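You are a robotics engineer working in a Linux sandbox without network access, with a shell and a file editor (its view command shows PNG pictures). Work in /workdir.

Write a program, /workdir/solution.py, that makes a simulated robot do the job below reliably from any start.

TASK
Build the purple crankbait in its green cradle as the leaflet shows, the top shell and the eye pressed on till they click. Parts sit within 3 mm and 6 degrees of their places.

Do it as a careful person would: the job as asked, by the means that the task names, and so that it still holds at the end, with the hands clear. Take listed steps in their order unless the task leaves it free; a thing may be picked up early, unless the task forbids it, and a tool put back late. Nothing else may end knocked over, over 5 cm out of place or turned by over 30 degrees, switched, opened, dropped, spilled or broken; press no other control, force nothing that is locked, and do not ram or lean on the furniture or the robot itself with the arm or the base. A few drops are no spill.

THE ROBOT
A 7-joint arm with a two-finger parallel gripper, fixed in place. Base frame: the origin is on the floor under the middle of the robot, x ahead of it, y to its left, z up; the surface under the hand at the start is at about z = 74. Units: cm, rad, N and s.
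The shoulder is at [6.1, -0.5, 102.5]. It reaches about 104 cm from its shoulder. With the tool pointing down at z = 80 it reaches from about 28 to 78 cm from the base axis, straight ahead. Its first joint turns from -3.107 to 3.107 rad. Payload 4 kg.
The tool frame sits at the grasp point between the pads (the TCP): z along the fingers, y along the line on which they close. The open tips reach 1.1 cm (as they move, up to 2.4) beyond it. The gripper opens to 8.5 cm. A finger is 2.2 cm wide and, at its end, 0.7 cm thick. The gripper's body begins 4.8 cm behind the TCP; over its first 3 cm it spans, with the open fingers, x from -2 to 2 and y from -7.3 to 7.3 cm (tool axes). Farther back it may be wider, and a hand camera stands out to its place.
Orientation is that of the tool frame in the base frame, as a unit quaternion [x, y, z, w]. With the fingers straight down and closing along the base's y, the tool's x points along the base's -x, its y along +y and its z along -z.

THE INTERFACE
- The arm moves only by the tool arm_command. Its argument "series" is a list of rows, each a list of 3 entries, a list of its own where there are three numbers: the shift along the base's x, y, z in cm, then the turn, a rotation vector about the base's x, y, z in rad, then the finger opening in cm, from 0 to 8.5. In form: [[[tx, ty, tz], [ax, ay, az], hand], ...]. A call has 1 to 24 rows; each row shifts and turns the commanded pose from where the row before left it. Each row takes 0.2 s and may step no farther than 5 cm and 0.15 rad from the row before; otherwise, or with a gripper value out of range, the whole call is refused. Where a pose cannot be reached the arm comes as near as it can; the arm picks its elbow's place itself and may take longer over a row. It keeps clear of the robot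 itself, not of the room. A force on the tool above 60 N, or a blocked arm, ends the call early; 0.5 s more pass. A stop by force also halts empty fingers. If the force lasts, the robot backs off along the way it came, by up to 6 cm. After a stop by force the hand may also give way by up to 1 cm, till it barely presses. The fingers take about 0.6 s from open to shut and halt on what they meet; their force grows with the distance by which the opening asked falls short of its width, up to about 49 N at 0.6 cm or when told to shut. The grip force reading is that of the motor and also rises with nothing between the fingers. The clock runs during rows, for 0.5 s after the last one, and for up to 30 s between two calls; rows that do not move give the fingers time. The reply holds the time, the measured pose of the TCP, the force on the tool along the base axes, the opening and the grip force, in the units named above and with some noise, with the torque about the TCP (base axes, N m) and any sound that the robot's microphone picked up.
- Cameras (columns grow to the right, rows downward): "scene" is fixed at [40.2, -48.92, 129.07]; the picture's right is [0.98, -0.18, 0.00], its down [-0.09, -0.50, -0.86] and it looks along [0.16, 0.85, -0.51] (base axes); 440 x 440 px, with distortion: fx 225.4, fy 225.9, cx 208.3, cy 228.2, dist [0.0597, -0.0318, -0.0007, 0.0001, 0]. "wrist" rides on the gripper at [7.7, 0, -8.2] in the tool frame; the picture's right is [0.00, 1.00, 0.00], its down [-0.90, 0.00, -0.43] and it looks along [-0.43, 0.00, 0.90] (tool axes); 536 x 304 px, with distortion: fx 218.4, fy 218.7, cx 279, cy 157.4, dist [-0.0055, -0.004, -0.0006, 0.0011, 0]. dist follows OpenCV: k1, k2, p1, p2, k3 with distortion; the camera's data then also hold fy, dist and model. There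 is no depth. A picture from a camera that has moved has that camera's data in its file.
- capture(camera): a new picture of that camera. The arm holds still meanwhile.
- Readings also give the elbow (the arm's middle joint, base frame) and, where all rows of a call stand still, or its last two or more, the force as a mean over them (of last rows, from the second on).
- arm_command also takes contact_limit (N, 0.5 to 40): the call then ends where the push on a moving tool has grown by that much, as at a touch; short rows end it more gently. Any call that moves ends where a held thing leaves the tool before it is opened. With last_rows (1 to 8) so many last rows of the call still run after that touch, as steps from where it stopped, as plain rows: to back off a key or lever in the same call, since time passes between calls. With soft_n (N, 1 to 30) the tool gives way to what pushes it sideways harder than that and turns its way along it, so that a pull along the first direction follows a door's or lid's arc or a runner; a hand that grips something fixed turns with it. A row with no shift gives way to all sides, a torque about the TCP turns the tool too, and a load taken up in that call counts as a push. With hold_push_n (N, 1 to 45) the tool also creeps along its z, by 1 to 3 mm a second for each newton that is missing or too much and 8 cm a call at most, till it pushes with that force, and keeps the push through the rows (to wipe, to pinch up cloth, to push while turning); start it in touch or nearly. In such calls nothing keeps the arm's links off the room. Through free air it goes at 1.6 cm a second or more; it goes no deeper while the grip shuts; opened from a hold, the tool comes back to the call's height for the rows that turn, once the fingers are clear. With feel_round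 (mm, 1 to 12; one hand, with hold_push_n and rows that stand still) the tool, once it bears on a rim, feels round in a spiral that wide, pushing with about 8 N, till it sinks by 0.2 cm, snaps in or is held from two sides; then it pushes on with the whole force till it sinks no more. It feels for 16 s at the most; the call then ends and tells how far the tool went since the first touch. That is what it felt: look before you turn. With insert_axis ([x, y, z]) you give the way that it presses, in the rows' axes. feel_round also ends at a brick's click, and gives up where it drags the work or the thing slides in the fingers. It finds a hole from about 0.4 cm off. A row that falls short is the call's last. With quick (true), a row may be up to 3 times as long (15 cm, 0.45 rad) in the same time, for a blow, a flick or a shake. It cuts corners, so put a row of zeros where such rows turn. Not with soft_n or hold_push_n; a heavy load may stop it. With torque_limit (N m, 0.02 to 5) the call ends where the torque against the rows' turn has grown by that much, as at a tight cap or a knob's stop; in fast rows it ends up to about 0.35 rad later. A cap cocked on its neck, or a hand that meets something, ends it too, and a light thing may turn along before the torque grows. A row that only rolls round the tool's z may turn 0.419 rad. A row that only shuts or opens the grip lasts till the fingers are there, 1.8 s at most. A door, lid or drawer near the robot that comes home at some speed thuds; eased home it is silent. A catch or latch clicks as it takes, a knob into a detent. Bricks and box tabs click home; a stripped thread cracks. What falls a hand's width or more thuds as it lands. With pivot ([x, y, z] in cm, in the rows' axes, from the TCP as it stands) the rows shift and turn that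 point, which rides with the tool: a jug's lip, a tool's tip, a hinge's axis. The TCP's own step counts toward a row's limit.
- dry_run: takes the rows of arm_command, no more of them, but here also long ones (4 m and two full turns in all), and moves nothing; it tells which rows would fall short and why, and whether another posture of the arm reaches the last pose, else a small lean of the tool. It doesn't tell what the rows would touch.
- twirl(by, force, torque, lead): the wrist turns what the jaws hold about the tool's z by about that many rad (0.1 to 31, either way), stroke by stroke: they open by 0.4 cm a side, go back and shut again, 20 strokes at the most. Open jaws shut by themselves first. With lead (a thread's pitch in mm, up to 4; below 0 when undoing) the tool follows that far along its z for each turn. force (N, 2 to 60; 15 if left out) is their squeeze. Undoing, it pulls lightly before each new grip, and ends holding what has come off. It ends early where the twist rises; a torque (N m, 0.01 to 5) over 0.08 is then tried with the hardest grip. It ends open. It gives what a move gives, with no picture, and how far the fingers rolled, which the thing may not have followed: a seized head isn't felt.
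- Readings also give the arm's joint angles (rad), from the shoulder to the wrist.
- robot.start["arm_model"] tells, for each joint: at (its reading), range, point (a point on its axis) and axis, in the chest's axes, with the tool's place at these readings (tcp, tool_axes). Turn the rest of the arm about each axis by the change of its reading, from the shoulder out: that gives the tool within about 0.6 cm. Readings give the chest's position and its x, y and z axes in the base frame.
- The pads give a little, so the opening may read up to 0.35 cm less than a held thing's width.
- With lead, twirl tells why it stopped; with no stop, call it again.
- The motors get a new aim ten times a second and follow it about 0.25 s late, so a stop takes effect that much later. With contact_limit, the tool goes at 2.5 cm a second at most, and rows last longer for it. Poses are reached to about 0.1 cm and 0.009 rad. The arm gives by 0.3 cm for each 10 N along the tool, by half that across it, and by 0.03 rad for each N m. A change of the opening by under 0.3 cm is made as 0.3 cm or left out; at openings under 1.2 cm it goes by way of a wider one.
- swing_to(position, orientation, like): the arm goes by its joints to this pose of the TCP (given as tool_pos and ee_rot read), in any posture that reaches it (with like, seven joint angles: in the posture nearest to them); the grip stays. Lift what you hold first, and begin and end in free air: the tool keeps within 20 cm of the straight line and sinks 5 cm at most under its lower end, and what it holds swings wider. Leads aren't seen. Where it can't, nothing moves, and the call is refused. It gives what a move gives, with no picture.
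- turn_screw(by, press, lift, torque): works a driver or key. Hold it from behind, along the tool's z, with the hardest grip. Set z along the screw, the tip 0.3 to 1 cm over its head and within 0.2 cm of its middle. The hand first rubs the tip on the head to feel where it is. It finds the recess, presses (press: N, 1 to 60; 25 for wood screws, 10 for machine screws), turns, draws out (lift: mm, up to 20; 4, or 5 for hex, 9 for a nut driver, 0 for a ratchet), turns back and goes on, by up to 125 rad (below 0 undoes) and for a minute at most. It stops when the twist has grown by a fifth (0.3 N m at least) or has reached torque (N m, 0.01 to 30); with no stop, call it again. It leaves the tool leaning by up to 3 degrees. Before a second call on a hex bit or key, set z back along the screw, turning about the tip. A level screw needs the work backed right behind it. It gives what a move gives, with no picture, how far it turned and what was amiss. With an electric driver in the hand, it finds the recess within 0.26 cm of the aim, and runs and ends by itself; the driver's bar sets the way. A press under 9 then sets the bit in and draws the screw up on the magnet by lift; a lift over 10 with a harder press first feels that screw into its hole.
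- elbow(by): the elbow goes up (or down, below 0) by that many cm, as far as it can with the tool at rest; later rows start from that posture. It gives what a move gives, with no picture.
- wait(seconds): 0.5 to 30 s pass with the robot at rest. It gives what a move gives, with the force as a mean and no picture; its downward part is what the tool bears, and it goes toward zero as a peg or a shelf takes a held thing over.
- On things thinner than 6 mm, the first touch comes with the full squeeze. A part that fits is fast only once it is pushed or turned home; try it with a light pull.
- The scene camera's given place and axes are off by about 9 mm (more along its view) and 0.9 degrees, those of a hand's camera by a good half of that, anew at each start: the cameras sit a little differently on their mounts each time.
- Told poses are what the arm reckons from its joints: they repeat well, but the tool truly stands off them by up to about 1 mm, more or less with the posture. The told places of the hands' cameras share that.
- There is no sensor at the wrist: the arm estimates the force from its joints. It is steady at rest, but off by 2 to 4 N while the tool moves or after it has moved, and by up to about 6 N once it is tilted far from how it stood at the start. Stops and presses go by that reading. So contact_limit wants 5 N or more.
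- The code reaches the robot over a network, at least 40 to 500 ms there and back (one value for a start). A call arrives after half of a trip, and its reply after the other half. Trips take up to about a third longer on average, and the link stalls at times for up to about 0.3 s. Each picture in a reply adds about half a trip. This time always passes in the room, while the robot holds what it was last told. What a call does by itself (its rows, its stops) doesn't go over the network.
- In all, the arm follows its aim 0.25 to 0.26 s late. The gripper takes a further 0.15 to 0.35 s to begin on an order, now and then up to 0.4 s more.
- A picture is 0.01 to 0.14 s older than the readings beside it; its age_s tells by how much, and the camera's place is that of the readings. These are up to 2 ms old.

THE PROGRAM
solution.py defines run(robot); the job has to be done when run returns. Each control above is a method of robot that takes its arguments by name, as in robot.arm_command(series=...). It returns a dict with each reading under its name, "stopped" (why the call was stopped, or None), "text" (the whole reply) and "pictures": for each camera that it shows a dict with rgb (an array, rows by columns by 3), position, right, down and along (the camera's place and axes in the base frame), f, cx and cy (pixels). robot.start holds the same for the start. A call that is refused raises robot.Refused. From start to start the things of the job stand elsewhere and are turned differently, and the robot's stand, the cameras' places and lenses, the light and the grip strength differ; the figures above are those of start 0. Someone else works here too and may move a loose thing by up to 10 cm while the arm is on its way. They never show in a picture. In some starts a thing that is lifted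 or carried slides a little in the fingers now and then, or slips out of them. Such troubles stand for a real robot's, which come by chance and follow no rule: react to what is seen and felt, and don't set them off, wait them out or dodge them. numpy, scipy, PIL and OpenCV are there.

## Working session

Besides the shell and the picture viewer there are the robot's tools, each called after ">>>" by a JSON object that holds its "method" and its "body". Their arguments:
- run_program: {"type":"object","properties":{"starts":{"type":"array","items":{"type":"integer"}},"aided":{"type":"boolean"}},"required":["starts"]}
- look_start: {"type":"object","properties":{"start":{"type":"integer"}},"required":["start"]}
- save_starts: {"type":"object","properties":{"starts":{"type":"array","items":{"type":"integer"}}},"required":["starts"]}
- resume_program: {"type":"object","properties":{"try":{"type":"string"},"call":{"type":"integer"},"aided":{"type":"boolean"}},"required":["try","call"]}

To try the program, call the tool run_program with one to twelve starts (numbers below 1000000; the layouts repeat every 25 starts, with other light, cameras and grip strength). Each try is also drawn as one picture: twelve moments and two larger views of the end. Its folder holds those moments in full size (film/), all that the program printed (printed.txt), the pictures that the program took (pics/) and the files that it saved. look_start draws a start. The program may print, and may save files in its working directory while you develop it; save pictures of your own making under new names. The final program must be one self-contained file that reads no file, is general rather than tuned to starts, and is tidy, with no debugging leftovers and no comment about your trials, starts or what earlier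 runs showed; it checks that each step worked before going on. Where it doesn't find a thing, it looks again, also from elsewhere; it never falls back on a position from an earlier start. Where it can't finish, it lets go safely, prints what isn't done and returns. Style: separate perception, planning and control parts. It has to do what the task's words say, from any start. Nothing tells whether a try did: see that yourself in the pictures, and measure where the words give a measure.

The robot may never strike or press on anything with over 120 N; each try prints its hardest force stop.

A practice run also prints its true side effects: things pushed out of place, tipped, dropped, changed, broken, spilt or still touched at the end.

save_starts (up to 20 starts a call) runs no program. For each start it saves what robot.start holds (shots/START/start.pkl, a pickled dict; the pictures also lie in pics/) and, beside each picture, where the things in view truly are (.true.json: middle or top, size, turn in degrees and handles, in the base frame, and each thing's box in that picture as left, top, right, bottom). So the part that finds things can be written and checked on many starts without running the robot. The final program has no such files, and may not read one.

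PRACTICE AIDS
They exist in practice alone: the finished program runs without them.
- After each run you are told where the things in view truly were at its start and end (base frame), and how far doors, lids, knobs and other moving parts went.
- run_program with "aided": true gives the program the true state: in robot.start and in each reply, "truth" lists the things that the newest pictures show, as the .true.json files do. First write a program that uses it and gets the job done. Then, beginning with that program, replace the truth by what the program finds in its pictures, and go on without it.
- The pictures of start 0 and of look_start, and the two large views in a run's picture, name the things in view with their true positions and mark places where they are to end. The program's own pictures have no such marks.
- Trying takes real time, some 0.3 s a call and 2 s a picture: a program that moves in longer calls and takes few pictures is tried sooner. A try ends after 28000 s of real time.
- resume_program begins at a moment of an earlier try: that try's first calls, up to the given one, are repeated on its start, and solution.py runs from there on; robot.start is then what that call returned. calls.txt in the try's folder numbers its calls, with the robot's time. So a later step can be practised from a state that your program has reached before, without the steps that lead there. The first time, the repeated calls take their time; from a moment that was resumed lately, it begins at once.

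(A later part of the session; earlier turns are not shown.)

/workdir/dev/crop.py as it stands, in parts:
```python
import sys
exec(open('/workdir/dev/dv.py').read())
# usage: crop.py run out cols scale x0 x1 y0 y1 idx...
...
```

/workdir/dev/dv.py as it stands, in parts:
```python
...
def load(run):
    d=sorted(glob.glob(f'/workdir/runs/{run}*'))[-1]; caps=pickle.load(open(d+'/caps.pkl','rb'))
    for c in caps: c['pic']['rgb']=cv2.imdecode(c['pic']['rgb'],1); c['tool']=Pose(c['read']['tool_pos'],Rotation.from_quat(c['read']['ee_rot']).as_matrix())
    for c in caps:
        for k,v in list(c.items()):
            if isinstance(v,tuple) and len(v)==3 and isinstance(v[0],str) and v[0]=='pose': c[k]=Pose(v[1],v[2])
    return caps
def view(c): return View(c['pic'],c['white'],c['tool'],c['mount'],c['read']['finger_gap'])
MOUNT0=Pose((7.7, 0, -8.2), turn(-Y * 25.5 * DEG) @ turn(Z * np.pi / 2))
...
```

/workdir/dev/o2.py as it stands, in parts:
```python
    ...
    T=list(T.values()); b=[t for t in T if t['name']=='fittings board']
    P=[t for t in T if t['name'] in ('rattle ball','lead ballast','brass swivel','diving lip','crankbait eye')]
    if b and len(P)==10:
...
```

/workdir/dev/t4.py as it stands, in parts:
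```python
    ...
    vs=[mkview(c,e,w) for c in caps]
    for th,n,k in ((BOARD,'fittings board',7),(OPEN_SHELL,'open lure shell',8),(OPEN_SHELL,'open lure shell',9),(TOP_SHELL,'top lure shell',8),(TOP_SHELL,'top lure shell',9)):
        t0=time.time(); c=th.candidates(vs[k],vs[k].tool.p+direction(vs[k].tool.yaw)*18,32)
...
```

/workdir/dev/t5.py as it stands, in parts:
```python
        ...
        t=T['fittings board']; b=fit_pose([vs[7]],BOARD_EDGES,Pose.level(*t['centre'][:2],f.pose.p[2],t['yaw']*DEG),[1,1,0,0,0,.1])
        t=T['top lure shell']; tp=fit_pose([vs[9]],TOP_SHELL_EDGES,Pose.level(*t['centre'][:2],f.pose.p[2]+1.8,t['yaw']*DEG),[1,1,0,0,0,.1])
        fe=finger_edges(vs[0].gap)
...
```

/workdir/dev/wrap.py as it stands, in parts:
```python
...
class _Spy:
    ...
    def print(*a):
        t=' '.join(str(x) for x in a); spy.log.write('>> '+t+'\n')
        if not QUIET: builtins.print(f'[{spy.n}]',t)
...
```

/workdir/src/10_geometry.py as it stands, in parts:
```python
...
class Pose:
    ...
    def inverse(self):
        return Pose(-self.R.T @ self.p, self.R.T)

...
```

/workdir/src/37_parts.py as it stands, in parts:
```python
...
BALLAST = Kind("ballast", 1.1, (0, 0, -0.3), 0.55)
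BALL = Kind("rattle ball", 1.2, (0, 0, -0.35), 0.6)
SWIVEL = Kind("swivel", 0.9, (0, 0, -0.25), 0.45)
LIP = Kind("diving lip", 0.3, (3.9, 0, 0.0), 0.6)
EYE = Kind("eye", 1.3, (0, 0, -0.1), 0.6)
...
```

```bash
cd /workdir; for s in 0 1 2 3 4 5 6 7 8 9 10 11; do echo "== $s: touches: $(grep '>>    touch' runs/011_start$s/log.txt | sed 's/.*touch \(.\).* \(-\?[0-9.]*\) *\]/\1\2/' | tr '\n' ' ')"; grep -E '>> (LOST|TROUBLE|DROPPED|EARLY|GRIP|CLICK|grip.*False)|REFUSED' runs/011_start$s/log.txt | cut -c1-150; done
```

```text
== 0: touches: T-0.023 T T0.326 T0.292 T0.424 T0.322 T0.329 T0.172 T T-0.026 
>> grip open shell False [-3.493  0.085  1.546] y-7.00 p20.00 r0.00 6.745341303831328
>> grip top shell False [-4.148  0.518  2.322] y-21.00 p45.00 r0.00 7.646587097193621
== 1: touches: T-0.019 T0.382 T0.275 T0.419 T T0.413 T0.255 T0.271 T0.128 T0.116 T0.336 T0.083 
>> CLICK top True
>> CLICK eye False
== 2: touches: T0.002 T0.383 T0.202 T T0.363 T0.346 T0.274 T0.199 T0.154 T0.005 T0.605 T0.155 
>> CLICK top False
>> CLICK eye True
== 3: touches: T T T0.275 T0.317 T0.406 T0.395 T0.298 T T-0.063 T0.466 T0.011 
>> DROPPED swivel [ 44.11 -53.95  85.07] stopped in row 11: the held thing left the tool; the commanded pose is now the measured one
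>> CLICK top False
>> CLICK eye True
== 4: touches: T-0.072 T0.354 T T0.382 T0.426 T0.457 T0.217 T0.365 T0.028 T0.588 T 
>> grip open shell False [-3.56  0.43  1.74] y-19.14 p24.93 r4.00 7.646587097193621
>> GRIP the fingers shut to 4.67 cm on a part 5.14 cm wide
>> grip open shell False [-3.761  0.367  1.743] y-11.69 p29.92 r4.00 7.142412799318857
>> LOST open shell
>> grip open shell False [-5.079  0.319  1.528] y-14.00 p40.00 r0.00 7.102342541409734
>> GRIP the fingers shut to 4.67 cm on a part 5.10 cm wide
>> grip open shell False [-3.909  0.397  1.728] y-11.20 p34.90 r4.00 7.142412799318857
>> LOST open shell
>> grip open shell False [-3.937  0.283  1.554] y-14.00 p35.00 r0.00 7.142412799318857
>> GRIP the fingers shut to 4.12 cm on a part 5.14 cm wide
>> grip open shell False [-4.967  0.143  1.561] y-7.00 p35.00 r0.00 6.706169321817489
>> LOST open shell
>> grip open shell False [-3.963  0.143  1.554] y-7.00 p35.00 r0.00 6.745341303831328
>> DROPPED swivel [63.42 10.64 84.96] stopped in row 7: the held thing left the tool; the commanded pose is now the measured one
>> grip top shell False [-1.943 -0.105  2.416] y173.00 p25.00 r0.00 6.745341303831328
>> CLICK top True
>> CLICK eye True
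== 5: touches: T-0.008 T0.352 T0.311 T0.372 T0.363 T T0.292 T0.195 T0.311 T0.002 T0.589 T0.059 
>> grip open shell False [-1.123 -0.218  1.719] y174.45 p19.95 r4.00 6.745341303831328
>> grip top shell False [-1.691 -0.397  2.578] y168.80 p34.90 r4.00 7.142412799318857
>> GRIP the fingers shut to 4.19 cm on a part 5.14 cm wide
>> grip top shell False [-1.691 -0.397  2.578] y168.80 p34.90 r4.00 7.142412799318857
>> GRIP the fingers shut to 3.96 cm on a part 5.14 cm wide
>> grip top shell False [-1.839 -0.367  2.593] y168.31 p29.92 r4.00 7.142412799318857
>> GRIP the fingers shut to 4.12 cm on a part 5.14 cm wide
>> grip top shell False [-0.637 -0.143  2.404] y173.00 p35.00 r0.00 6.745341303831328
>> LOST top shell
>> CLICK top True
>> CLICK eye True
== 6: touches: T T0.272 T0.393 T0.364 T0.383 T0.383 T0.257 T0.293 T-0.032 T0.631 T0.316 
>> grip open shell False [-2.107 -0.085  1.546] y173.00 p20.00 r0.00 6.745341303831328
>> DROPPED ballast [59.1  45.27 85.  ] stopped in row 2: the held thing left the tool; the commanded pose is now the measured one
>> grip top shell False [-1.994 -0.334  2.59 ] y167.86 p24.93 r4.00 7.142412799318857
>> DROPPED top [19.05 79.26 79.92] stopped in row 3: the held thing left the tool; the commanded pose is now the measured one
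   REFUSED swing_to it found no way there; nothing moved
>> REFUSED swing_to it found no way there; nothing moved
>> grip top shell False [-1.962 -0.209  2.416] y166.00 p25.00 r0.00 7.142412799318857
>> CLICK top True
>> CLICK eye True
== 7: touches: T-0.016 T0.423 T0.234 T0.345 T0.436 T0.328 T0.309 T0.209 T0.188 T-0.008 T0.669 T0.266 
>> grip top shell False [-2.034 -0.687  2.593] y147.31 p29.92 r4.00 8.5
>> GRIP the fingers shut to 4.29 cm on a part 5.14 cm wide
>> grip top shell False [-2.034 -0.687  2.593] y147.31 p29.92 r4.00 8.5
>> GRIP the fingers shut to 4.06 cm on a part 5.14 cm wide
>> grip top shell False [-1.748 -0.529  2.578] y161.80 p34.90 r4.00 7.646587097193621
>> GRIP the fingers shut to 4.00 cm on a part 5.14 cm wide
>> grip top shell False [-0.839 -0.367  2.593] y168.31 p29.92 r4.00 7.142412799318857
>> GRIP the fingers shut to 4.22 cm on a part 5.14 cm wide
>> grip top shell False [-0.994 -0.334  2.59 ] y167.86 p24.93 r4.00 7.142412799318857
>> GRIP the fingers shut to 4.06 cm on a part 5.14 cm wide
>> grip top shell False [-0.809 -0.247  2.419] y166.00 p30.00 r0.00 7.142412799318857
>> GRIP the fingers shut to 4.54 cm on a part 5.14 cm wide
>> grip top shell False [-0.809 -0.247  2.419] y166.00 p30.00 r0.00 7.142412799318857
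>> DROPPED top [74.53 49.08 80.02] stopped in row 4: the held thing left the tool; the commanded pose is now the measured one
>> grip top shell False [-1.107 -0.085  2.396] y173.00 p20.00 r0.00 6.745341303831328
>> GRIP the fingers shut to 4.61 cm on a part 5.14 cm wide
>> grip top shell False [-1.107 -0.085  2.396] y173.00 p20.00 r0.00 6.745341303831328
>> GRIP the fingers shut to 4.61 cm on a part 5.14 cm wide
>> grip top shell False [-1.107 -0.085  2.396] y173.00 p20.00 r0.00 6.745341303831328
>> GRIP the fingers shut to 4.51 cm on a part 5.14 cm wide
>> grip top shell False [-1.943 -0.105  2.416] y173.00 p25.00 r0.00 6.745341303831328
>> CLICK top False
>> CLICK eye True
== 8: touches: T T0.267 T0.291 T0.395 T0.384 T0.352 T0.298 T0.291 T0.284 T-0.017 T0.235 T0.229 
>> CLICK top True
>> CLICK eye True
== 9: touches: T-0.083 T0.332 T0.288 T0.425 T0.428 T0.405 T0.204 T0.256 T0.341 T 
>> GRIP the fingers shut to 4.59 cm on a part 5.14 cm wide
>> GRIP the fingers shut to 4.49 cm on a part 5.14 cm wide
>> GRIP the fingers shut to 4.45 cm on a part 5.14 cm wide
>> GRIP the fingers shut to 4.56 cm on a part 5.14 cm wide
>> GRIP the fingers shut to 4.45 cm on a part 5.14 cm wide
>> GRIP the fingers shut to 4.25 cm on a part 5.14 cm wide
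>> GRIP the fingers shut to 4.56 cm on a part 5.14 cm wide
>> GRIP the fingers shut to 4.56 cm on a part 5.14 cm wide
== 10: touches: T-0.012 T0.395 T0.294 T T0.402 T0.391 T0.306 T T0.348 T-0.036 T0.115 T 
>> CLICK top True
>> CLICK eye True
== 11: touches: T-0.071 T0.315 T0.236 T T0.363 T0.442 T0.333 T0.268 T0.212 T-0.044 T0.644 T0.311 
>> CLICK top True
>> CLICK eye False
```

```bash
cd /workdir && cat > dev/lg.sh <<'EOF'
#!/bin/bash
# lg.sh run pattern after [before]
grep -m${5:-1} -A$3 -B${4:-0} -E "$2" /workdir/runs/$1/log.txt | sed -e "s/'contact_limit'/CL/; s/stopped in row \([0-9]*\): the force on the tool changed.*/TOUCH/; s/mean force.*//; s/ q3 .* q7 [-0-9.]*//; s/arm_c t[0-9.]* //; s/'//g" | cut -c1-190
EOF
chmod +x dev/lg.sh; dev/lg.sh 011_start9 'grip top shell' 22; echo; dev/lg.sh 011_start2 'grip top shell' 72 | grep -v ' T '; for s in 1 11 7 3; do echo $s; grep -n heard runs/011_start$s/log.txt | sed 's/q3.*heard/heard/' | cut -c1-170; done
```

```text
>> grip top shell True [-2.8    0.     2.293] y0.00 p0.00 r0.00 6.436639999999999
268 {d: [0.0, 0.0, 3.85], g: 0.67} p[66.87, -10.58, 87.01] F[0.4, -0.4, -1.1] gap 0.68/0.0 
269 swing t345.3 {} p[62.75, 19.88, 87.03] F[0.2, 0.2, -1.0] gap 0.68/0.0 
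270 {d: [0.02, -0.08, -4.91], g: 6.44} p[62.75, 19.7, 82.06] F[-0.3, 0.5, 1.0] gap 6.39/0.1 
271 capture #63
>>    fit top shell [-0.039 -0.027 -0.076 -0.006  0.004  0.   ] 0.97 235
272 {d: [-0.04, 2.02, -1.55], g: 6.44} p[62.73, 21.73, 80.51] F[0.0, 0.1, -0.7] gap 6.39/0.0 
273 {CL: 7, d: [-0.03, -0.01, -2.49], g: 6.44} p[62.91, 21.72, 78.36] F[-1.2, 0.1, 4.9] gap 6.43/1.2 
274 {d: [0.0, 0.0, 0.0], g: 4.24} p[63.08, 21.73, 78.79] F[1.2, -0.8, 10.5] gap 4.59/17.6 
>> GRIP the fingers shut to 4.59 cm on a part 5.14 cm wide
275 {d: [0.0, 0.0, 0.0], g: 6.44} p[63.16, 21.79, 79.29] F[0.4, 0.6, -1.9] gap 6.49/0.1 
>> grip top shell True [-2.8    0.     2.293] y0.00 p0.00 r0.00 6.436639999999999
276 {d: [-0.0, 0.0, 8.95], g: 6.44} p[62.7, 21.69, 87.01] F[-0.7, -0.7, -0.8] gap 6.49/0.0 
277 swing t357.2 {} p[62.74, 19.78, 86.93] F[-0.2, 1.4, -1.2] gap 6.49/0.1 
278 {d: [0.04, -0.01, -4.88], g: 6.44} p[62.77, 19.8, 82.12] F[0.5, 0.3, 0.5] gap 6.49/0.1 
279 capture #64
>>    fit top shell [ 0.141 -0.382  0.101 -0.007 -0.003  0.042] 0.96 235
280 {d: [0.41, 2.17, -1.43], g: 6.44} p[63.3, 21.91, 80.7] F[-1.2, 0.7, -0.2] gap 6.49/0.0 
281 {CL: 7, d: [-0.04, -0.01, -2.52], g: 6.44} p[63.2, 21.93, 78.36] F[-2.2, 0.7, 2.4] gap 6.53/0.1 
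282 {d: [0.0, 0.0, 0.0], g: 4.24} p[63.55, 22.01, 78.86] F[1.1, 0.1, 8.1] gap 4.49/17.3 
>> GRIP the fingers shut to 4.49 cm on a part 5.14 cm wide
283 {d: [0.0, 0.0, 0.0], g: 6.44} p[63.58, 22.05, 79.19] F[-0.1, 1.6, -0.9] gap 6.49/0.0 
>> grip top shell True [-2.8    0.     2.293] y0.00 p0.00 r0.00 6.436639999999999

>> grip top shell True [-2.8    0.     2.293] y180.00 p0.00 r0.00 6.436639999999999
271 {d: [0.0, 0.0, 3.79], g: 0.69} p[53.43, -43.86, 87.02] F[1.9, 0.4, 0.2] gap 0.6/0.1 
272 swing t390.6 {} p[66.33, -30.17, 86.98] F[-0.1, -0.1, 0.0] gap 0.6/0.0 
273 {d: [-0.02, -0.01, -5.0], g: 6.44} p[66.29, -30.14, 82.02] F[1.1, -0.7, -0.4] gap 6.47/0.0 
274 capture #63
>>    fit top shell [ 0.13   0.005  0.001 -0.028 -0.01  -0.001] 0.97 258
275 {d: [1.61, 1.07, -1.54], g: 6.44} p[67.94, -29.13, 80.49] F[0.1, -0.6, 0.3] gap 6.47/0.2 
276 {CL: 7, d: [-0.04, -0.01, -2.51], g: 6.44} p[67.87, -29.09, 77.92] F[0.7, -0.4, 0.7] gap 6.47/0.0 
277 {d: [0.0, 0.0, 0.0], g: 4.24} p[67.88, -29.09, 77.96] F[1.1, -0.9, 0.3] gap 5.12/43.7 
278 capture #64
279 {d: [0.0, -0.0, 1.5], g: 4.24} p[67.89, -29.1, 79.46] F[0.7, 0.2, -1.5] gap 5.12/44.4 
280 {d: [0.0, 0.0, 5.55], g: 4.24} p[67.88, -29.09, 84.96] F[0.4, -1.8, -1.2] gap 5.12/44.6 
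281 {d: [-23.12, -15.63, 0.01], g: 4.24} p[44.67, -44.7, 85.0] F[-0.2, 0.9, -1.5] gap 5.12/44.6 
282 {d: [0.02, -0.01, -2.07], g: 4.24} p[44.76, -44.82, 82.98] F[0.7, -0.2, -2.1] gap 5.12/44.0 
283 capture #65
>>    inhand [-0.016 -0.004  0.089  0.006  0.009  0.004] 0.88 192
>>    fit open shell [-0.034  0.103  0.028 -0.001  0.     0.003] 0.93 225
284 {d: [5.4, -4.17, -0.35], g: 4.24} p[50.13, -48.88, 82.57] F[-0.3, 0.0, -0.9] gap 5.12/44.9 
285 {d: [0.01, -0.01, -1.79], g: 4.24} p[50.12, -48.92, 80.75] F[0.8, 0.1, -1.0] gap 5.12/44.3 
286 capture #66
>>    inhand [-0.003  0.001  0.009 -0.001 -0.002  0.002] 0.87 190
287 {d: [0.0, -0.01, -0.19], g: 4.24} p[50.13, -48.92, 80.59] F[0.6, -0.4, -1.5] gap 5.12/43.9 
288 {CL: 6.0, d: [0.01, -0.0, -1.9], g: 4.24} p[50.15, -48.96, 79.99] F[0.3, 0.5, -0.5] gap 5.12/44.6 TOUCH
>>    touch True [-0.005 -0.021  0.605]
289 capture #67
290 {d: [0.0, 0.0, 0.0], g: 6.12} p[50.14, -48.96, 79.99] F[0.4, 0.5, -1.4] gap 6.11/0.1 
291 {d: [0.0, 0.0, 4.0], g: 6.12} p[50.1, -48.89, 84.03] F[0.5, 0.6, 0.0] gap 6.11/0.1 
292 capture #68
>>    fit top shell [ 0.131  0.023  0.295 -0.005  0.016 -0.002] 0.84 256
293 {d: [-2.14, -1.08, -0.19], g: 0.0} p[47.96, -49.99, 83.75] F[-1.1, -0.3, -0.2] gap 0.0/32.5 
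294 {d: [0.0, 0.0, 0.0], g: 0.0} p[47.98, -49.99, 83.79] F[-1.1, -0.3, -0.2] gap 0.0/32.6 
295 {d: [0.01, -0.01, -1.49], g: 0.0} p[48.02, -50.04, 82.38] F[-0.1, -1.1, -0.2] gap 0.0/32.5 
296 {CL: 6.0, d: [-0.0, 0.01, -1.72], g: 0.0} p[48.05, -50.09, 81.51] F[-0.6, -0.5, 0.9] gap 0.0/32.6 TOUCH
>>    press touch True [ 0.048 -0.07   0.202]
297 {d: [0.0, 0.0, -0.2], g: 0.0} p[47.99, -50.07, 81.5] F[-0.1, 0.2, 3.3] gap 0.0/32.1 
298 {d: [0.0, 0.0, -0.2], g: 0.0} p[48.05, -50.13, 81.48] F[-1.0, 0.0, 5.8] gap 0.0/32.1 
299 {d: [0.0, 0.0, -0.2], g: 0.0} p[48.06, -50.13, 81.47] F[-1.3, 1.7, 8.2] gap 0.0/32.0 
300 {d: [0.0, 0.0, -0.2], g: 0.0} p[48.07, -50.14, 81.47] F[-2.3, 1.5, 10.8] gap 0.0/32.8 
301 {d: [0.0, 0.0, -0.2], g: 0.0} p[48.09, -50.17, 81.46] F[-3.1, 2.2, 13.4] gap 0.0/33.1 
302 {d: [0.0, 0.0, -0.2], g: 0.0} p[48.09, -50.18, 81.46] F[-2.7, 2.2, 15.8] gap 0.0/32.4 
303 {d: [0.0, 0.0, -0.2], g: 0.0} p[48.12, -50.19, 81.47] F[-3.3, 3.0, 18.3] gap 0.0/32.2 
304 {d: [0.0, 0.0, -0.2], g: 0.0} p[48.12, -50.2, 81.46] F[-4.2, 3.9, 20.9] gap 0.0/32.7 
305 {d: [0.0, 0.0, -0.2], g: 0.0} p[48.13, -50.22, 81.46] F[-5.0, 4.8, 23.7] gap 0.0/32.8 
306 {d: [0.0, 0.0, -0.2], g: 0.0} p[48.14, -50.27, 81.45] F[-5.9, 5.9, 26.5] gap 0.0/33.0 
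307 {d: [0.0, 0.0, -0.2], g: 0.0} p[48.14, -50.28, 81.45] F[-5.4, 5.7, 28.9] gap 0.0/32.3 
308 {d: [0.0, 0.0, -0.2], g: 0.0} p[48.15, -50.29, 81.45] F[-5.6, 5.9, 30.0] gap 0.0/32.4 
309 {d: [0.0, 0.0, -0.2], g: 0.0} p[48.16, -50.31, 81.45] F[-6.5, 6.7, 32.6] gap 0.0/32.4 
310 {d: [0.0, 0.0, -0.2], g: 0.0} p[48.18, -50.32, 81.46] F[-7.5, 6.6, 35.1] gap 0.0/32.9 
311 {d: [0.0, 0.0, -0.2], g: 0.0} p[48.19, -50.34, 81.45] F[-8.3, 7.5, 37.7] gap 0.0/33.0 
312 {d: [0.0, 0.0, -0.2], g: 0.0} p[48.2, -50.37, 81.45] F[-9.1, 8.4, 40.4] gap 0.0/32.7 
313 {d: [0.0, 0.0, -0.2], g: 0.0} p[48.18, -50.39, 81.42] F[-8.9, 8.6, 42.8] gap 0.0/32.9 
314 {d: [0.0, 0.0, -0.2], g: 0.0} p[48.18, -50.39, 81.42] F[-9.7, 9.5, 45.7] gap 0.0/33.0 
315 {d: [0.0, 0.0, -0.2], g: 0.0} p[48.18, -50.4, 81.42] F[-10.5, 10.4, 48.0] gap 0.0/32.5 
316 {d: [0.0, 0.0, -0.2], g: 0.0} p[48.18, -50.41, 81.42] F[-11.3, 11.2, 50.9] gap 0.0/33.3 
317 {d: [0.0, 0.0, 4.5], g: 0.0} p[48.0, -50.02, 82.0] F[-1.4, -2.2, -0.5] gap 0.0/32.8 
>> CLICK top False
318 {CL: 6.0, d: [-0.05, 0.07, -1.4], g: 0.0} p[48.01, -49.94, 81.15] F[0.8, -0.3, 1.2] gap 0.0/32.5 TOUCH
>>    after touch True [ 0.008  0.08  -0.158]
319 {d: [0.0, 0.0, 2.0], g: 0.0} p[48.02, -49.91, 83.04] F[1.6, 0.4, -0.1] gap 0.0/32.0 
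320 {d: [-1.81, -0.95, 1.69], g: 6.0} p[46.17, -50.92, 84.84] F[0.1, 0.1, 1.0] gap 6.03/0.1 
321 capture #69
>>    fit top shell [-0.02   0.087  0.204 -0.001 -0.004  0.014] 0.97 256
1
367:295 arm_c t431.3 {'d': [0.0, 0.0, -0.2], 'g': 0.0} p[53.75, -4.46, 80.94] F[-10.8, 1.3, 38.2] gap 0.0/35.8 heard: snap
415:328 arm_c t477.9 {'contact_limit': 6.0, 'd': [0.0, -0.02, -1.69], 'g': 0.0} p[52.33, 0.92, 81.47] F[0.9, 1.2, -0.3] gap 0.0/37.1 heard: snap | stopped in row 12: the 
11
377:304 arm_c t460.8 {'d': [0.0, 0.0, -0.2], 'g': 0.0} p[40.93, -46.15, 81.07] F[-6.2, 8.4, 27.8] gap 0.0/36.1 heard: snap
424:336 arm_c t505.9 {'contact_limit': 6.0, 'd': [-0.02, 0.01, -1.7], 'g': 0.0} p[42.13, -51.48, 81.56] F[-1.2, -0.5, 1.3] gap 0.0/37.1 heard: snap | stopped in row 9: th
7
598:466 arm_c t674.4 {'d': [0.0, 0.0, -0.2], 'g': 0.0} p[73.73, 9.48, 81.53] F[-4.4, -1.8, 8.8] gap 0.0/35.7 heard: snap | stops so far: 1, the hardest at 60 N
3
453:349 arm_c t437.7 {'d': [0.0, 0.0, -0.2], 'g': 0.0} p[38.43, -42.76, 81.63] F[-0.1, -0.9, 6.5] gap 0.0/26.8 heard: snap
```

```bash
cd /workdir && dev/lg.sh 011_start7 'grip top shell' 10 0 20 | grep -E 'CL|fit|GRIP|g: 4\.' | head -48; echo; dev/lg.sh 011_start4 'grip open shell' 10 0 20 | grep -E 'CL|fit|GRIP|g: 4\.'| head -30; grep -B3 -m1 'hardest at' runs/011_start7/log.txt | cut -c1-330; grep -B6 CRASH runs/011_start0/log.txt | cut -c1-330
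```

```text
>>    fit top shell [ 0.046 -0.168  0.115 -0.007 -0.001  0.003] 0.97 258
275 {CL: 7, d: [0.24, 1.24, -2.16], g: 8.5} p[73.02, 48.71, 78.41] F[-3.3, 0.1, 0.4] gap 8.51/0.0 
276 {d: [0.0, 0.0, 0.0], g: 4.24} p[73.23, 48.9, 79.37] F[-2.2, -2.2, 10.1] gap 4.29/1.7 
>> GRIP the fingers shut to 4.29 cm on a part 5.14 cm wide
>>    fit top shell [-0.1   -0.314 -0.058  0.005  0.001 -0.21 ] 0.97 251
283 {CL: 7, d: [0.52, 1.15, -2.16], g: 8.5} p[73.02, 48.92, 78.38] F[-1.4, 0.1, 0.4] gap 8.48/0.1 
284 {d: [0.0, 0.0, 0.0], g: 4.24} p[73.15, 49.05, 79.45] F[-3.7, -4.8, 10.4] gap 4.06/1.9 
>> GRIP the fingers shut to 4.06 cm on a part 5.14 cm wide
>>    fit top shell [-0.217 -0.251 -0.03   0.001  0.002 -0.174] 0.96 243
291 {CL: 7, d: [0.45, 1.39, -2.04], g: 7.65} p[73.17, 48.95, 78.25] F[-0.5, -2.6, 1.2] gap 7.68/0.1 
292 {d: [0.0, 0.0, 0.0], g: 4.24} p[73.4, 49.26, 79.4] F[-2.3, -0.8, 6.7] gap 4.0/0.9 
>> GRIP the fingers shut to 4.00 cm on a part 5.14 cm wide
>>    fit top shell [-0.112  0.295  0.083  0.007 -0.008 -0.177] 0.97 251
299 {CL: 7, d: [0.5, 1.16, -2.12], g: 7.14} p[73.98, 48.38, 78.47] F[-0.8, -0.9, 1.2] gap 7.17/0.0 
300 {d: [0.0, 0.0, 0.0], g: 4.24} p[74.01, 48.58, 79.36] F[-4.6, -3.9, 7.9] gap 4.22/9.0 
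>> GRIP the fingers shut to 4.22 cm on a part 5.14 cm wide
>>    fit top shell [-0.153  0.349  0.035 -0.001 -0.007 -0.036] 0.97 258
307 {CL: 7, d: [0.49, 0.93, -2.32], g: 7.14} p[74.37, 48.65, 78.43] F[-2.4, -2.4, 0.4] gap 7.17/0.0 
308 {d: [0.0, 0.0, 0.0], g: 4.24} p[74.38, 48.86, 79.41] F[-4.9, -3.5, 9.6] gap 4.06/5.9 
>> GRIP the fingers shut to 4.06 cm on a part 5.14 cm wide
>>    fit top shell [-0.005  0.203 -0.068 -0.015  0.002 -0.064] 0.96 251
315 {CL: 7, d: [0.44, 1.15, -2.18], g: 7.14} p[74.71, 48.34, 78.13] F[-1.1, -0.7, 1.4] gap 7.17/0.1 
316 {d: [0.0, 0.0, 0.0], g: 4.24} p[75.0, 48.39, 79.28] F[0.7, -2.0, 10.1] gap 4.54/20.9 
>> GRIP the fingers shut to 4.54 cm on a part 5.14 cm wide
>>    fit top shell [-0.73  -0.047  0.276  0.108  0.062 -0.133] 0.96 258
323 {CL: 7, d: [0.86, 1.18, -2.02], g: 7.14} p[74.59, 49.12, 78.47] F[-1.4, -0.7, 2.1] gap 7.1/0.0 
324 {d: [0.0, 0.0, 0.0], g: 4.24} p[74.83, 49.12, 79.24] F[-0.7, -2.6, 8.2] gap 4.74/26.3 
326 {d: [0.0, 0.0, 1.5], g: 4.24} p[74.53, 49.08, 80.02] F[-2.9, -1.7, 0.1] gap 4.0/0.0 stopped in row 4: the held thing left the tool; the commanded pose is now the measured one
>>    fit top shell [ 0.368 -0.004  0.518 -0.006 -0.017  0.001] 0.97 253
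347 {CL: 7, d: [0.74, 0.84, -2.22], g: 6.75} p[74.6, 49.86, 78.48] F[-2.2, -1.8, 2.7] gap 6.72/0.1 
348 {d: [0.0, 0.0, 0.0], g: 4.24} p[74.98, 49.95, 79.51] F[-1.6, -2.5, 8.3] gap 4.61/22.4 
>> GRIP the fingers shut to 4.61 cm on a part 5.14 cm wide
>>    fit top shell [-0.42   0.248 -0.042  0.014 -0.    -0.034] 0.96 258
355 {CL: 7, d: [0.77, 0.82, -2.25], g: 6.75} p[74.98, 50.27, 78.6] F[-1.7, -2.3, 2.6] gap 6.78/0.0 
356 {d: [0.0, 0.0, 0.0], g: 4.24} p[75.33, 50.25, 79.61] F[-0.1, -3.1, 9.9] gap 4.61/17.0 
>> GRIP the fingers shut to 4.61 cm on a part 5.14 cm wide
>>    fit top shell [-0.416  0.295  0.013 -0.063 -0.016 -0.045] 0.93 260
363 {CL: 7, d: [0.67, 0.81, -2.24], g: 6.75} p[75.61, 50.44, 78.65] F[0.5, 0.2, 2.4] gap 6.72/0.1 
364 {d: [0.0, 0.0, 0.0], g: 4.24} p[75.84, 50.56, 79.62] F[-0.2, -1.8, 7.1] gap 4.51/16.3 
>> GRIP the fingers shut to 4.51 cm on a part 5.14 cm wide
>>    fit top shell [-0.534  0.081 -0.006  0.017  0.003 -0.08 ] 0.97 251
371 {CL: 7, d: [0.81, 0.96, -2.21], g: 6.75} p[76.26, 51.75, 78.62] F[-2.4, 0.1, 1.9] gap 6.78/0.1 
372 {d: [0.0, 0.0, 0.0], g: 4.24} p[76.27, 51.74, 78.67] F[-2.0, 0.0, 1.5] gap 5.15/38.8 
374 {d: [0.0, -0.0, 1.5], g: 4.24} p[76.25, 51.73, 80.13] F[-1.5, -0.8, -0.2] gap 5.15/38.7 
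>>    fit top shell [ 0.013 -0.079 -0.021  0.008 -0.009 -0.003] 0.94 257
388 {CL: 7, d: [-0.0, -0.03, -2.49], g: 6.44} p[50.47, 32.04, 76.19] F[-3.4, -1.5, 0.4] gap 6.46/0.0 
389 {d: [0.0, 0.0, 0.0], g: 4.24} p[50.47, 32.04, 76.21] F[-2.3, -2.3, 0.8] gap 5.12/46.1 
391 {d: [-0.0, -0.0, 1.5], g: 4.24} p[50.51, 32.08, 77.77] F[0.3, -0.5, 0.2] gap 5.12/45.4 

>>    fit open shell [-0.103  0.083  0.216 -0.019  0.007 -0.002] 0.99 289
30 {CL: 7, d: [0.28, 0.93, -2.31], g: 7.65} p[56.48, 64.37, 78.73] F[-1.6, 0.0, 1.8] gap 7.71/0.1 
31 {d: [0.0, 0.0, 0.0], g: 4.24} p[56.56, 64.54, 79.35] F[-3.4, -1.9, 5.8] gap 4.67/24.2 
>> GRIP the fingers shut to 4.67 cm on a part 5.14 cm wide
>>    fit open shell [ 0.32   0.064 -0.054 -0.602  0.336  0.044] 0.17 289
>>    fit open shell [ 0.445 -0.677 -0.934 -0.056 -0.045  0.018] 0.99 289
46 {CL: 7, d: [-0.16, 1.39, -2.06], g: 7.1} p[57.32, 64.25, 78.72] F[-3.0, -2.5, 3.1] gap 7.16/0.2 
47 {d: [0.0, 0.0, 0.0], g: 4.2} p[57.29, 64.21, 78.82] F[-4.9, -0.7, 4.8] gap 4.67/24.6 
>> GRIP the fingers shut to 4.67 cm on a part 5.10 cm wide
>>    fit open shell [ 0.346 -0.734 -0.536 -0.149  0.076 -0.156] 0.52 289
>>    fit open shell [ 0.295 -0.187 -0.221 -0.037 -0.026  0.01 ] 0.99 289
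62 {CL: 7, d: [0.12, 1.18, -2.2], g: 7.14} p[56.97, 65.76, 78.56] F[-2.5, -2.2, 2.7] gap 7.09/0.0 
63 {d: [0.0, 0.0, 0.0], g: 4.24} p[56.92, 65.76, 78.61] F[-3.2, -1.3, 4.4] gap 4.12/0.6 
>> GRIP the fingers shut to 4.12 cm on a part 5.14 cm wide
>>    fit open shell [ 0.409  0.077  0.088 -0.43   0.144 -0.055] 0.21 289
>>    fit open shell [-0.225  0.084  0.344 -0.002  0.006  0.   ] 0.98 289
78 {CL: 7, d: [0.23, 1.12, -2.26], g: 6.75} p[56.62, 66.7, 78.39] F[-2.6, 0.0, 2.3] gap 6.73/0.1 
79 {d: [0.0, 0.0, 0.0], g: 4.24} p[56.65, 66.7, 78.49] F[-2.5, -0.4, 1.8] gap 5.11/42.7 
81 {d: [0.0, 0.0, 1.5], g: 4.24} p[56.66, 66.71, 80.0] F[-2.7, -2.0, 1.0] gap 5.11/42.3 
82 {d: [0.0, 0.0, 5.01], g: 4.24} p[56.65, 66.68, 84.99] F[-2.6, -1.4, 2.6] gap 5.11/42.8 
>>    fit open shell [-0.008  0.002 -0.056 -0.005  0.004 -0.001] 0.99 250
95 {CL: 7, d: [-0.01, -0.03, -2.51], g: 6.44} p[34.9, 39.88, 76.76] F[-1.0, -0.5, 1.9] gap 6.4/0.0 
96 {d: [0.0, 0.0, 0.0], g: 4.24} p[34.89, 39.88, 76.76] F[-1.1, -0.6, 1.9] gap 5.17/42.2 
98 {d: [0.0, 0.0, 1.5], g: 4.24} p[34.86, 39.86, 78.25] F[-1.6, -1.0, 0.7] gap 5.17/42.4 
428 arm_c t625.2 {'d': [0.0, 0.0, -0.2], 'g': 0.0} p[68.1, 9.1, 81.34] F[-19.5, -5.0, 47.6] gap 0.0/34.7 q3 0.091 q7 0.003 
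429 arm_c t626.2 {'d': [0.0, 0.0, -0.2], 'g': 0.0} p[68.11, 9.1, 81.34] F[-20.7, -5.1, 50.4] gap 0.0/34.9 q3 0.091 q7 0.003 
430 arm_c t627.1 {'d': [0.0, 0.0, -0.2], 'g': 0.0} p[68.11, 9.1, 81.34] F[-21.8, -5.3, 53.5] gap 0.0/35.3 q3 0.091 q7 0.003 
431 arm_c t628.3 {'d': [0.0, 0.0, -0.2], 'g': 0.0} p[68.23, 9.13, 81.29] F[-2.3, -1.4, 1.9] gap 0.99/1.4 q3 0.093 q7 0.0 stops so far: 1, the hardest at 60 N | stopped in row 1: the force on the tool passed its limit at 60 N (the readings are from after the stop); the commanded pose is now
>>    stage touch True [0.072 0.055 0.069]
305 arm_c t466.5 {'d': [0.0, 0.0, 0.0], 'g': 6.06} p[42.27, 30.18, 76.36] F[-1.3, -1.3, 0.7] gap 6.09/0.0 q3 -0.756 q7 0.658 mean force: [-1.37, -1.33, 0.77]
306 arm_c t469.3 {'d': [-1.79, -1.19, 2.1], 'g': 6.06} p[40.54, 29.09, 78.43] F[-1.1, -0.7, -1.5] gap 6.09/0.0 q3 -1.501 q7 1.368 
>> grip top shell True [-2.8    0.     2.293] y0.00 p0.00 r0.00 6.436639999999999
307 arm_c t470.3 {'d': [0.0, 0.0, 8.55], 'g': 6.06} p[40.56, 29.09, 78.44] F[-1.1, -0.6, -1.6] gap 6.09/0.0 q3 -1.499 q7 1.367 out of reach, approached as far as the arm can: row 1 (row 1: joint 4 at its end (1 is at the shoulder); short by 2.2 cm and 0.0 r
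308 arm_c t471.7 {'d': [0.0, 0.0, 0.0], 'g': 6.06} p[40.56, 29.08, 78.43] F[-1.2, -0.7, -1.5] gap 6.09/0.0 q3 -1.499 q7 1.367 mean force: [-1.18, -0.68, -1.55]
>> CRASH Traceback (most recent call last):
```

```bash
cd /workdir && cat > dev/tags.py <<'EOF'
import sys
exec(open('/workdir/dev/dv.py').read())
# usage: tags.py out cols scale x0 x1 y0 y1 run:tagregex[:slice] ...
import re
out,cols,sc=sys.argv[1],int(sys.argv[2]),float(sys.argv[3]); x0,x1,y0,y1=map(int,sys.argv[4:8]); ims=[]
for a in sys.argv[8:]:
    run,tag,*sl=a.split(':')
    for d in sorted(glob.glob('/workdir/runs/'+run)):
        caps=load(d.split('/')[-1]); idx=[k for k,c in enumerate(caps) if re.search(tag,c.get('tag','')+'#%d'%k)]
        if sl: idx=idx[slice(*[int(x) if x else None for x in sl])]
        for k in idx:
            im=cv2.resize(caps[k]['pic']['rgb'][y0:y1,x0:x1,::-1],None,fx=sc,fy=sc,interpolation=cv2.INTER_CUBIC if sc>1 else cv2.INTER_AREA).copy()
            cv2.putText(im,'%s#%d %s'%(d.split('start')[-1],k,caps[k].get('tag','')[:14]),(2,12),0,0.4,(0,255,255),1); ims.append(im)
h=max(i.shape[0] for i in ims); w=max(i.shape[1] for i in ims)
W=np.zeros((h*((len(ims)+cols-1)//cols),w*cols,3),np.uint8)
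for k,i in enumerate(ims): W[k//cols*h:k//cols*h+i.shape[0],k%cols*w:k%cols*w+i.shape[1]]=i
cv2.imwrite(out,W)
EOF
sed -i "s#d=sorted(glob.glob(f'/workdir/runs/{run}\*'))\[-1\]#d=f'/workdir/runs/{run}'#" dev/dv.py
python dev/tags.py /tmp/v/a.png 3 1 0 536 0 304 '011_start7:pick top:0:12:6' '011_start9:pick top:0:1' '011_start4:pick open:0:3' '011_start3:drop:0:3' '011_start4:drop:0:3' '011_start6:drop.*ballast:0:3'
```

```text
(no output)
```

View /tmp/v/a.png

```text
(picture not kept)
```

```bash
cd /workdir && cat > dev/slides.py <<'EOF'
exec(open('/workdir/dev/dv.py').read())
NM={'ballast':'lead ballast','rattle ball':'rattle ball','swivel':'brass swivel','diving lip':'diving lip','eye':'crankbait eye','open shell':'open lure shell','top shell':'top lure shell'}
for d in sorted(glob.glob('/workdir/runs/'+sys.argv[1]),key=lambda d:int(d.split('start')[-1])):
    caps=load(d.split('/')[-1]); print(d.split('/')[-1]); base=None; first={}
    for k,c in enumerate(caps):
        for t in c['truth'] or []:
            if 'board' in t['name'] or 'cradle' in t['name'] or 'shell' in t['name'] and k<14 or 'top' in t['name'] and k<60:
                f=first.setdefault(t['name'],t)
                if np.linalg.norm(np.subtract(f['centre'],t['centre']))>.5: print('   moved',k,c.get('tag'),t['name'],f['centre'],t['centre'],f['yaw'],t['yaw']); first[t['name']]=t
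        w,_,n=c.get('tag','').partition(' ')
        if w in('gripped','hand','low') and n in NM:
            T=[t for t in c['truth'] if t['name']==NM[n]]
            if not T: continue
            t=min(T,key=lambda t:np.linalg.norm(c['tool'].p-t['centre'])); q=np.r_[c['tool'].inverse()(t['centre']),t['tilt']]
            if w=='gripped': base=q
            elif base is not None and (abs(q-base)[:3].max()>.14 or abs(q-base)[3]>2.5 and 'shell' not in n): print('   slide',k,c['tag'],q-base,'tilt',base[3],q[3],c['read']['finger_gap']); base=q
EOF
python dev/slides.py '011*'; for s in 3 4 6; do dev/lg.sh 011_start$s 'DROPPED' 0 6; done
```

```text
011_start0
   slide 33 hand rattle ball [ 0.025  0.088 -0.151  0.   ] tilt 1.0 1.0 1.19
011_start1
   slide 50 hand swivel [-0.073  0.155  0.061  0.   ] tilt 5.0 5.0 0.87
011_start2
   slide 25 hand ballast [-0.032 -0.001  0.229  0.   ] tilt 2.0 2.0 1.09
   slide 26 low ballast [ 0.082  0.049 -0.198  0.   ] tilt 2.0 2.0 1.09
011_start3
   slide 25 hand ballast [-0.187 -0.012  0.14   0.   ] tilt 2.0 2.0 1.09
   slide 46 low swivel [ 0.032 -0.142 -0.002  0.   ] tilt 0.0 0.0 0.9
   slide 50 hand swivel [-0.156  0.099  0.058  0.   ] tilt 0.0 0.0 0.9
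011_start4
   slide 78 low diving lip [ 0.214 -0.006  0.071  1.   ] tilt 0.0 1.0 0.29
   slide 82 hand top shell [-0.171 -0.09   0.166  0.   ] tilt 0.0 0.0 5.07
   slide 86 hand top shell [-0.114  0.154  0.008  1.   ] tilt 0.0 1.0 5.11
011_start5
011_start6
011_start7
   slide 40 hand rattle ball [-0.03  -0.002  0.14   0.   ] tilt 4.0 4.0 1.22
   moved 68 pick top shell shell board [70.4, 44.7, 75.3] [71.0, 45.0, 75.3] -58.0 -61.0
   moved 69 pick top shell shell board [71.0, 45.0, 75.3] [71.3, 45.5, 75.3] -61.0 -62.0
011_start8
011_start9
   moved 68 pick top shell shell board [56.1, 25.9, 75.3] [56.9, 25.9, 75.3] -91.0 -90.0
011_start10
   slide 25 hand ballast [ 0.017 -0.057 -0.03   5.   ] tilt 1.0 6.0 1.08
011_start11
   slide 45 hand swivel [ 0.026  0.038 -0.156  1.   ] tilt 0.0 1.0 0.88
235 {d: [-0.0, -0.02, 0.02], g: 2.2} p[17.78, -66.06, 78.63] F[-1.5, -2.8, -0.9] gap 2.18/0.1 
236 {d: [0.0, 0.0, 0.0], g: 0.5} p[17.76, -66.07, 78.63] F[-1.8, -2.6, -0.2] gap 0.9/25.8 
237 capture #54
238 {d: [0.0, 0.0, 1.5], g: 0.5} p[17.76, -66.07, 80.11] F[-1.9, -0.5, -1.2] gap 0.9/26.4 
239 {d: [0.0, 0.0, 4.91], g: 0.5} p[17.78, -66.1, 85.04] F[-0.7, -1.4, 0.4] gap 0.9/26.4 
240 {d: [26.34, 12.15, -0.01], g: 0.5} p[44.11, -53.95, 85.07] F[-1.3, -1.7, -0.3] gap 0.03/0.0 stopped in row 11: the held thing left the tool; the commanded pose is now the measured one
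>> DROPPED swivel [ 44.11 -53.95  85.07] stopped in row 11: the held thing left the tool; the commanded pose is now the measured one
242 {d: [0.02, -0.01, -3.22], g: 2.2} p[64.49, 5.51, 78.62] F[-1.6, -1.6, 2.2] gap 2.24/0.0 
243 {d: [0.0, 0.0, 0.0], g: 0.5} p[64.48, 5.48, 78.63] F[-2.1, -0.8, 1.3] gap 0.87/31.6 
244 capture #59
245 {d: [0.0, 0.0, 1.5], g: 0.5} p[64.54, 5.49, 80.18] F[-1.8, -1.4, 1.5] gap 0.87/31.9 
246 {d: [0.0, 0.0, 4.86], g: 0.5} p[64.48, 5.54, 85.01] F[-0.5, -2.5, 2.8] gap 0.87/31.9 
247 {d: [-6.82, 18.97, -0.0], g: 0.5} p[63.42, 10.64, 84.96] F[-1.1, 0.4, 1.1] gap 0.51/0.1 stopped in row 7: the held thing left the tool; the commanded pose is now the measured one
>> DROPPED swivel [63.42 10.64 84.96] stopped in row 7: the held thing left the tool; the commanded pose is now the measured one
71 {d: [0.0, -0.0, -3.19], g: 2.4} p[59.07, 45.28, 78.64] F[-0.7, 0.8, 2.2] gap 2.36/0.2 
72 {d: [0.01, -0.01, 0.01], g: 2.4} p[59.11, 45.27, 78.74] F[-1.0, -0.2, 2.3] gap 2.36/0.0 
73 {d: [0.0, 0.0, 0.0], g: 0.7} p[59.09, 45.27, 78.71] F[-0.4, 0.4, 1.9] gap 1.06/24.8 
74 capture #22
75 {d: [0.0, 0.0, 1.5], g: 0.7} p[59.05, 45.26, 80.25] F[0.4, 0.4, 1.1] gap 1.06/24.1 
76 {d: [-0.0, -0.0, 4.78], g: 0.7} p[59.1, 45.27, 85.0] F[-0.3, 2.3, 1.0] gap 0.72/0.1 stopped in row 2: the held thing left the tool; the commanded pose is now the measured one
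>> DROPPED ballast [59.1  45.27 85.  ] stopped in row 2: the held thing left the tool; the commanded pose is now the measured one
```

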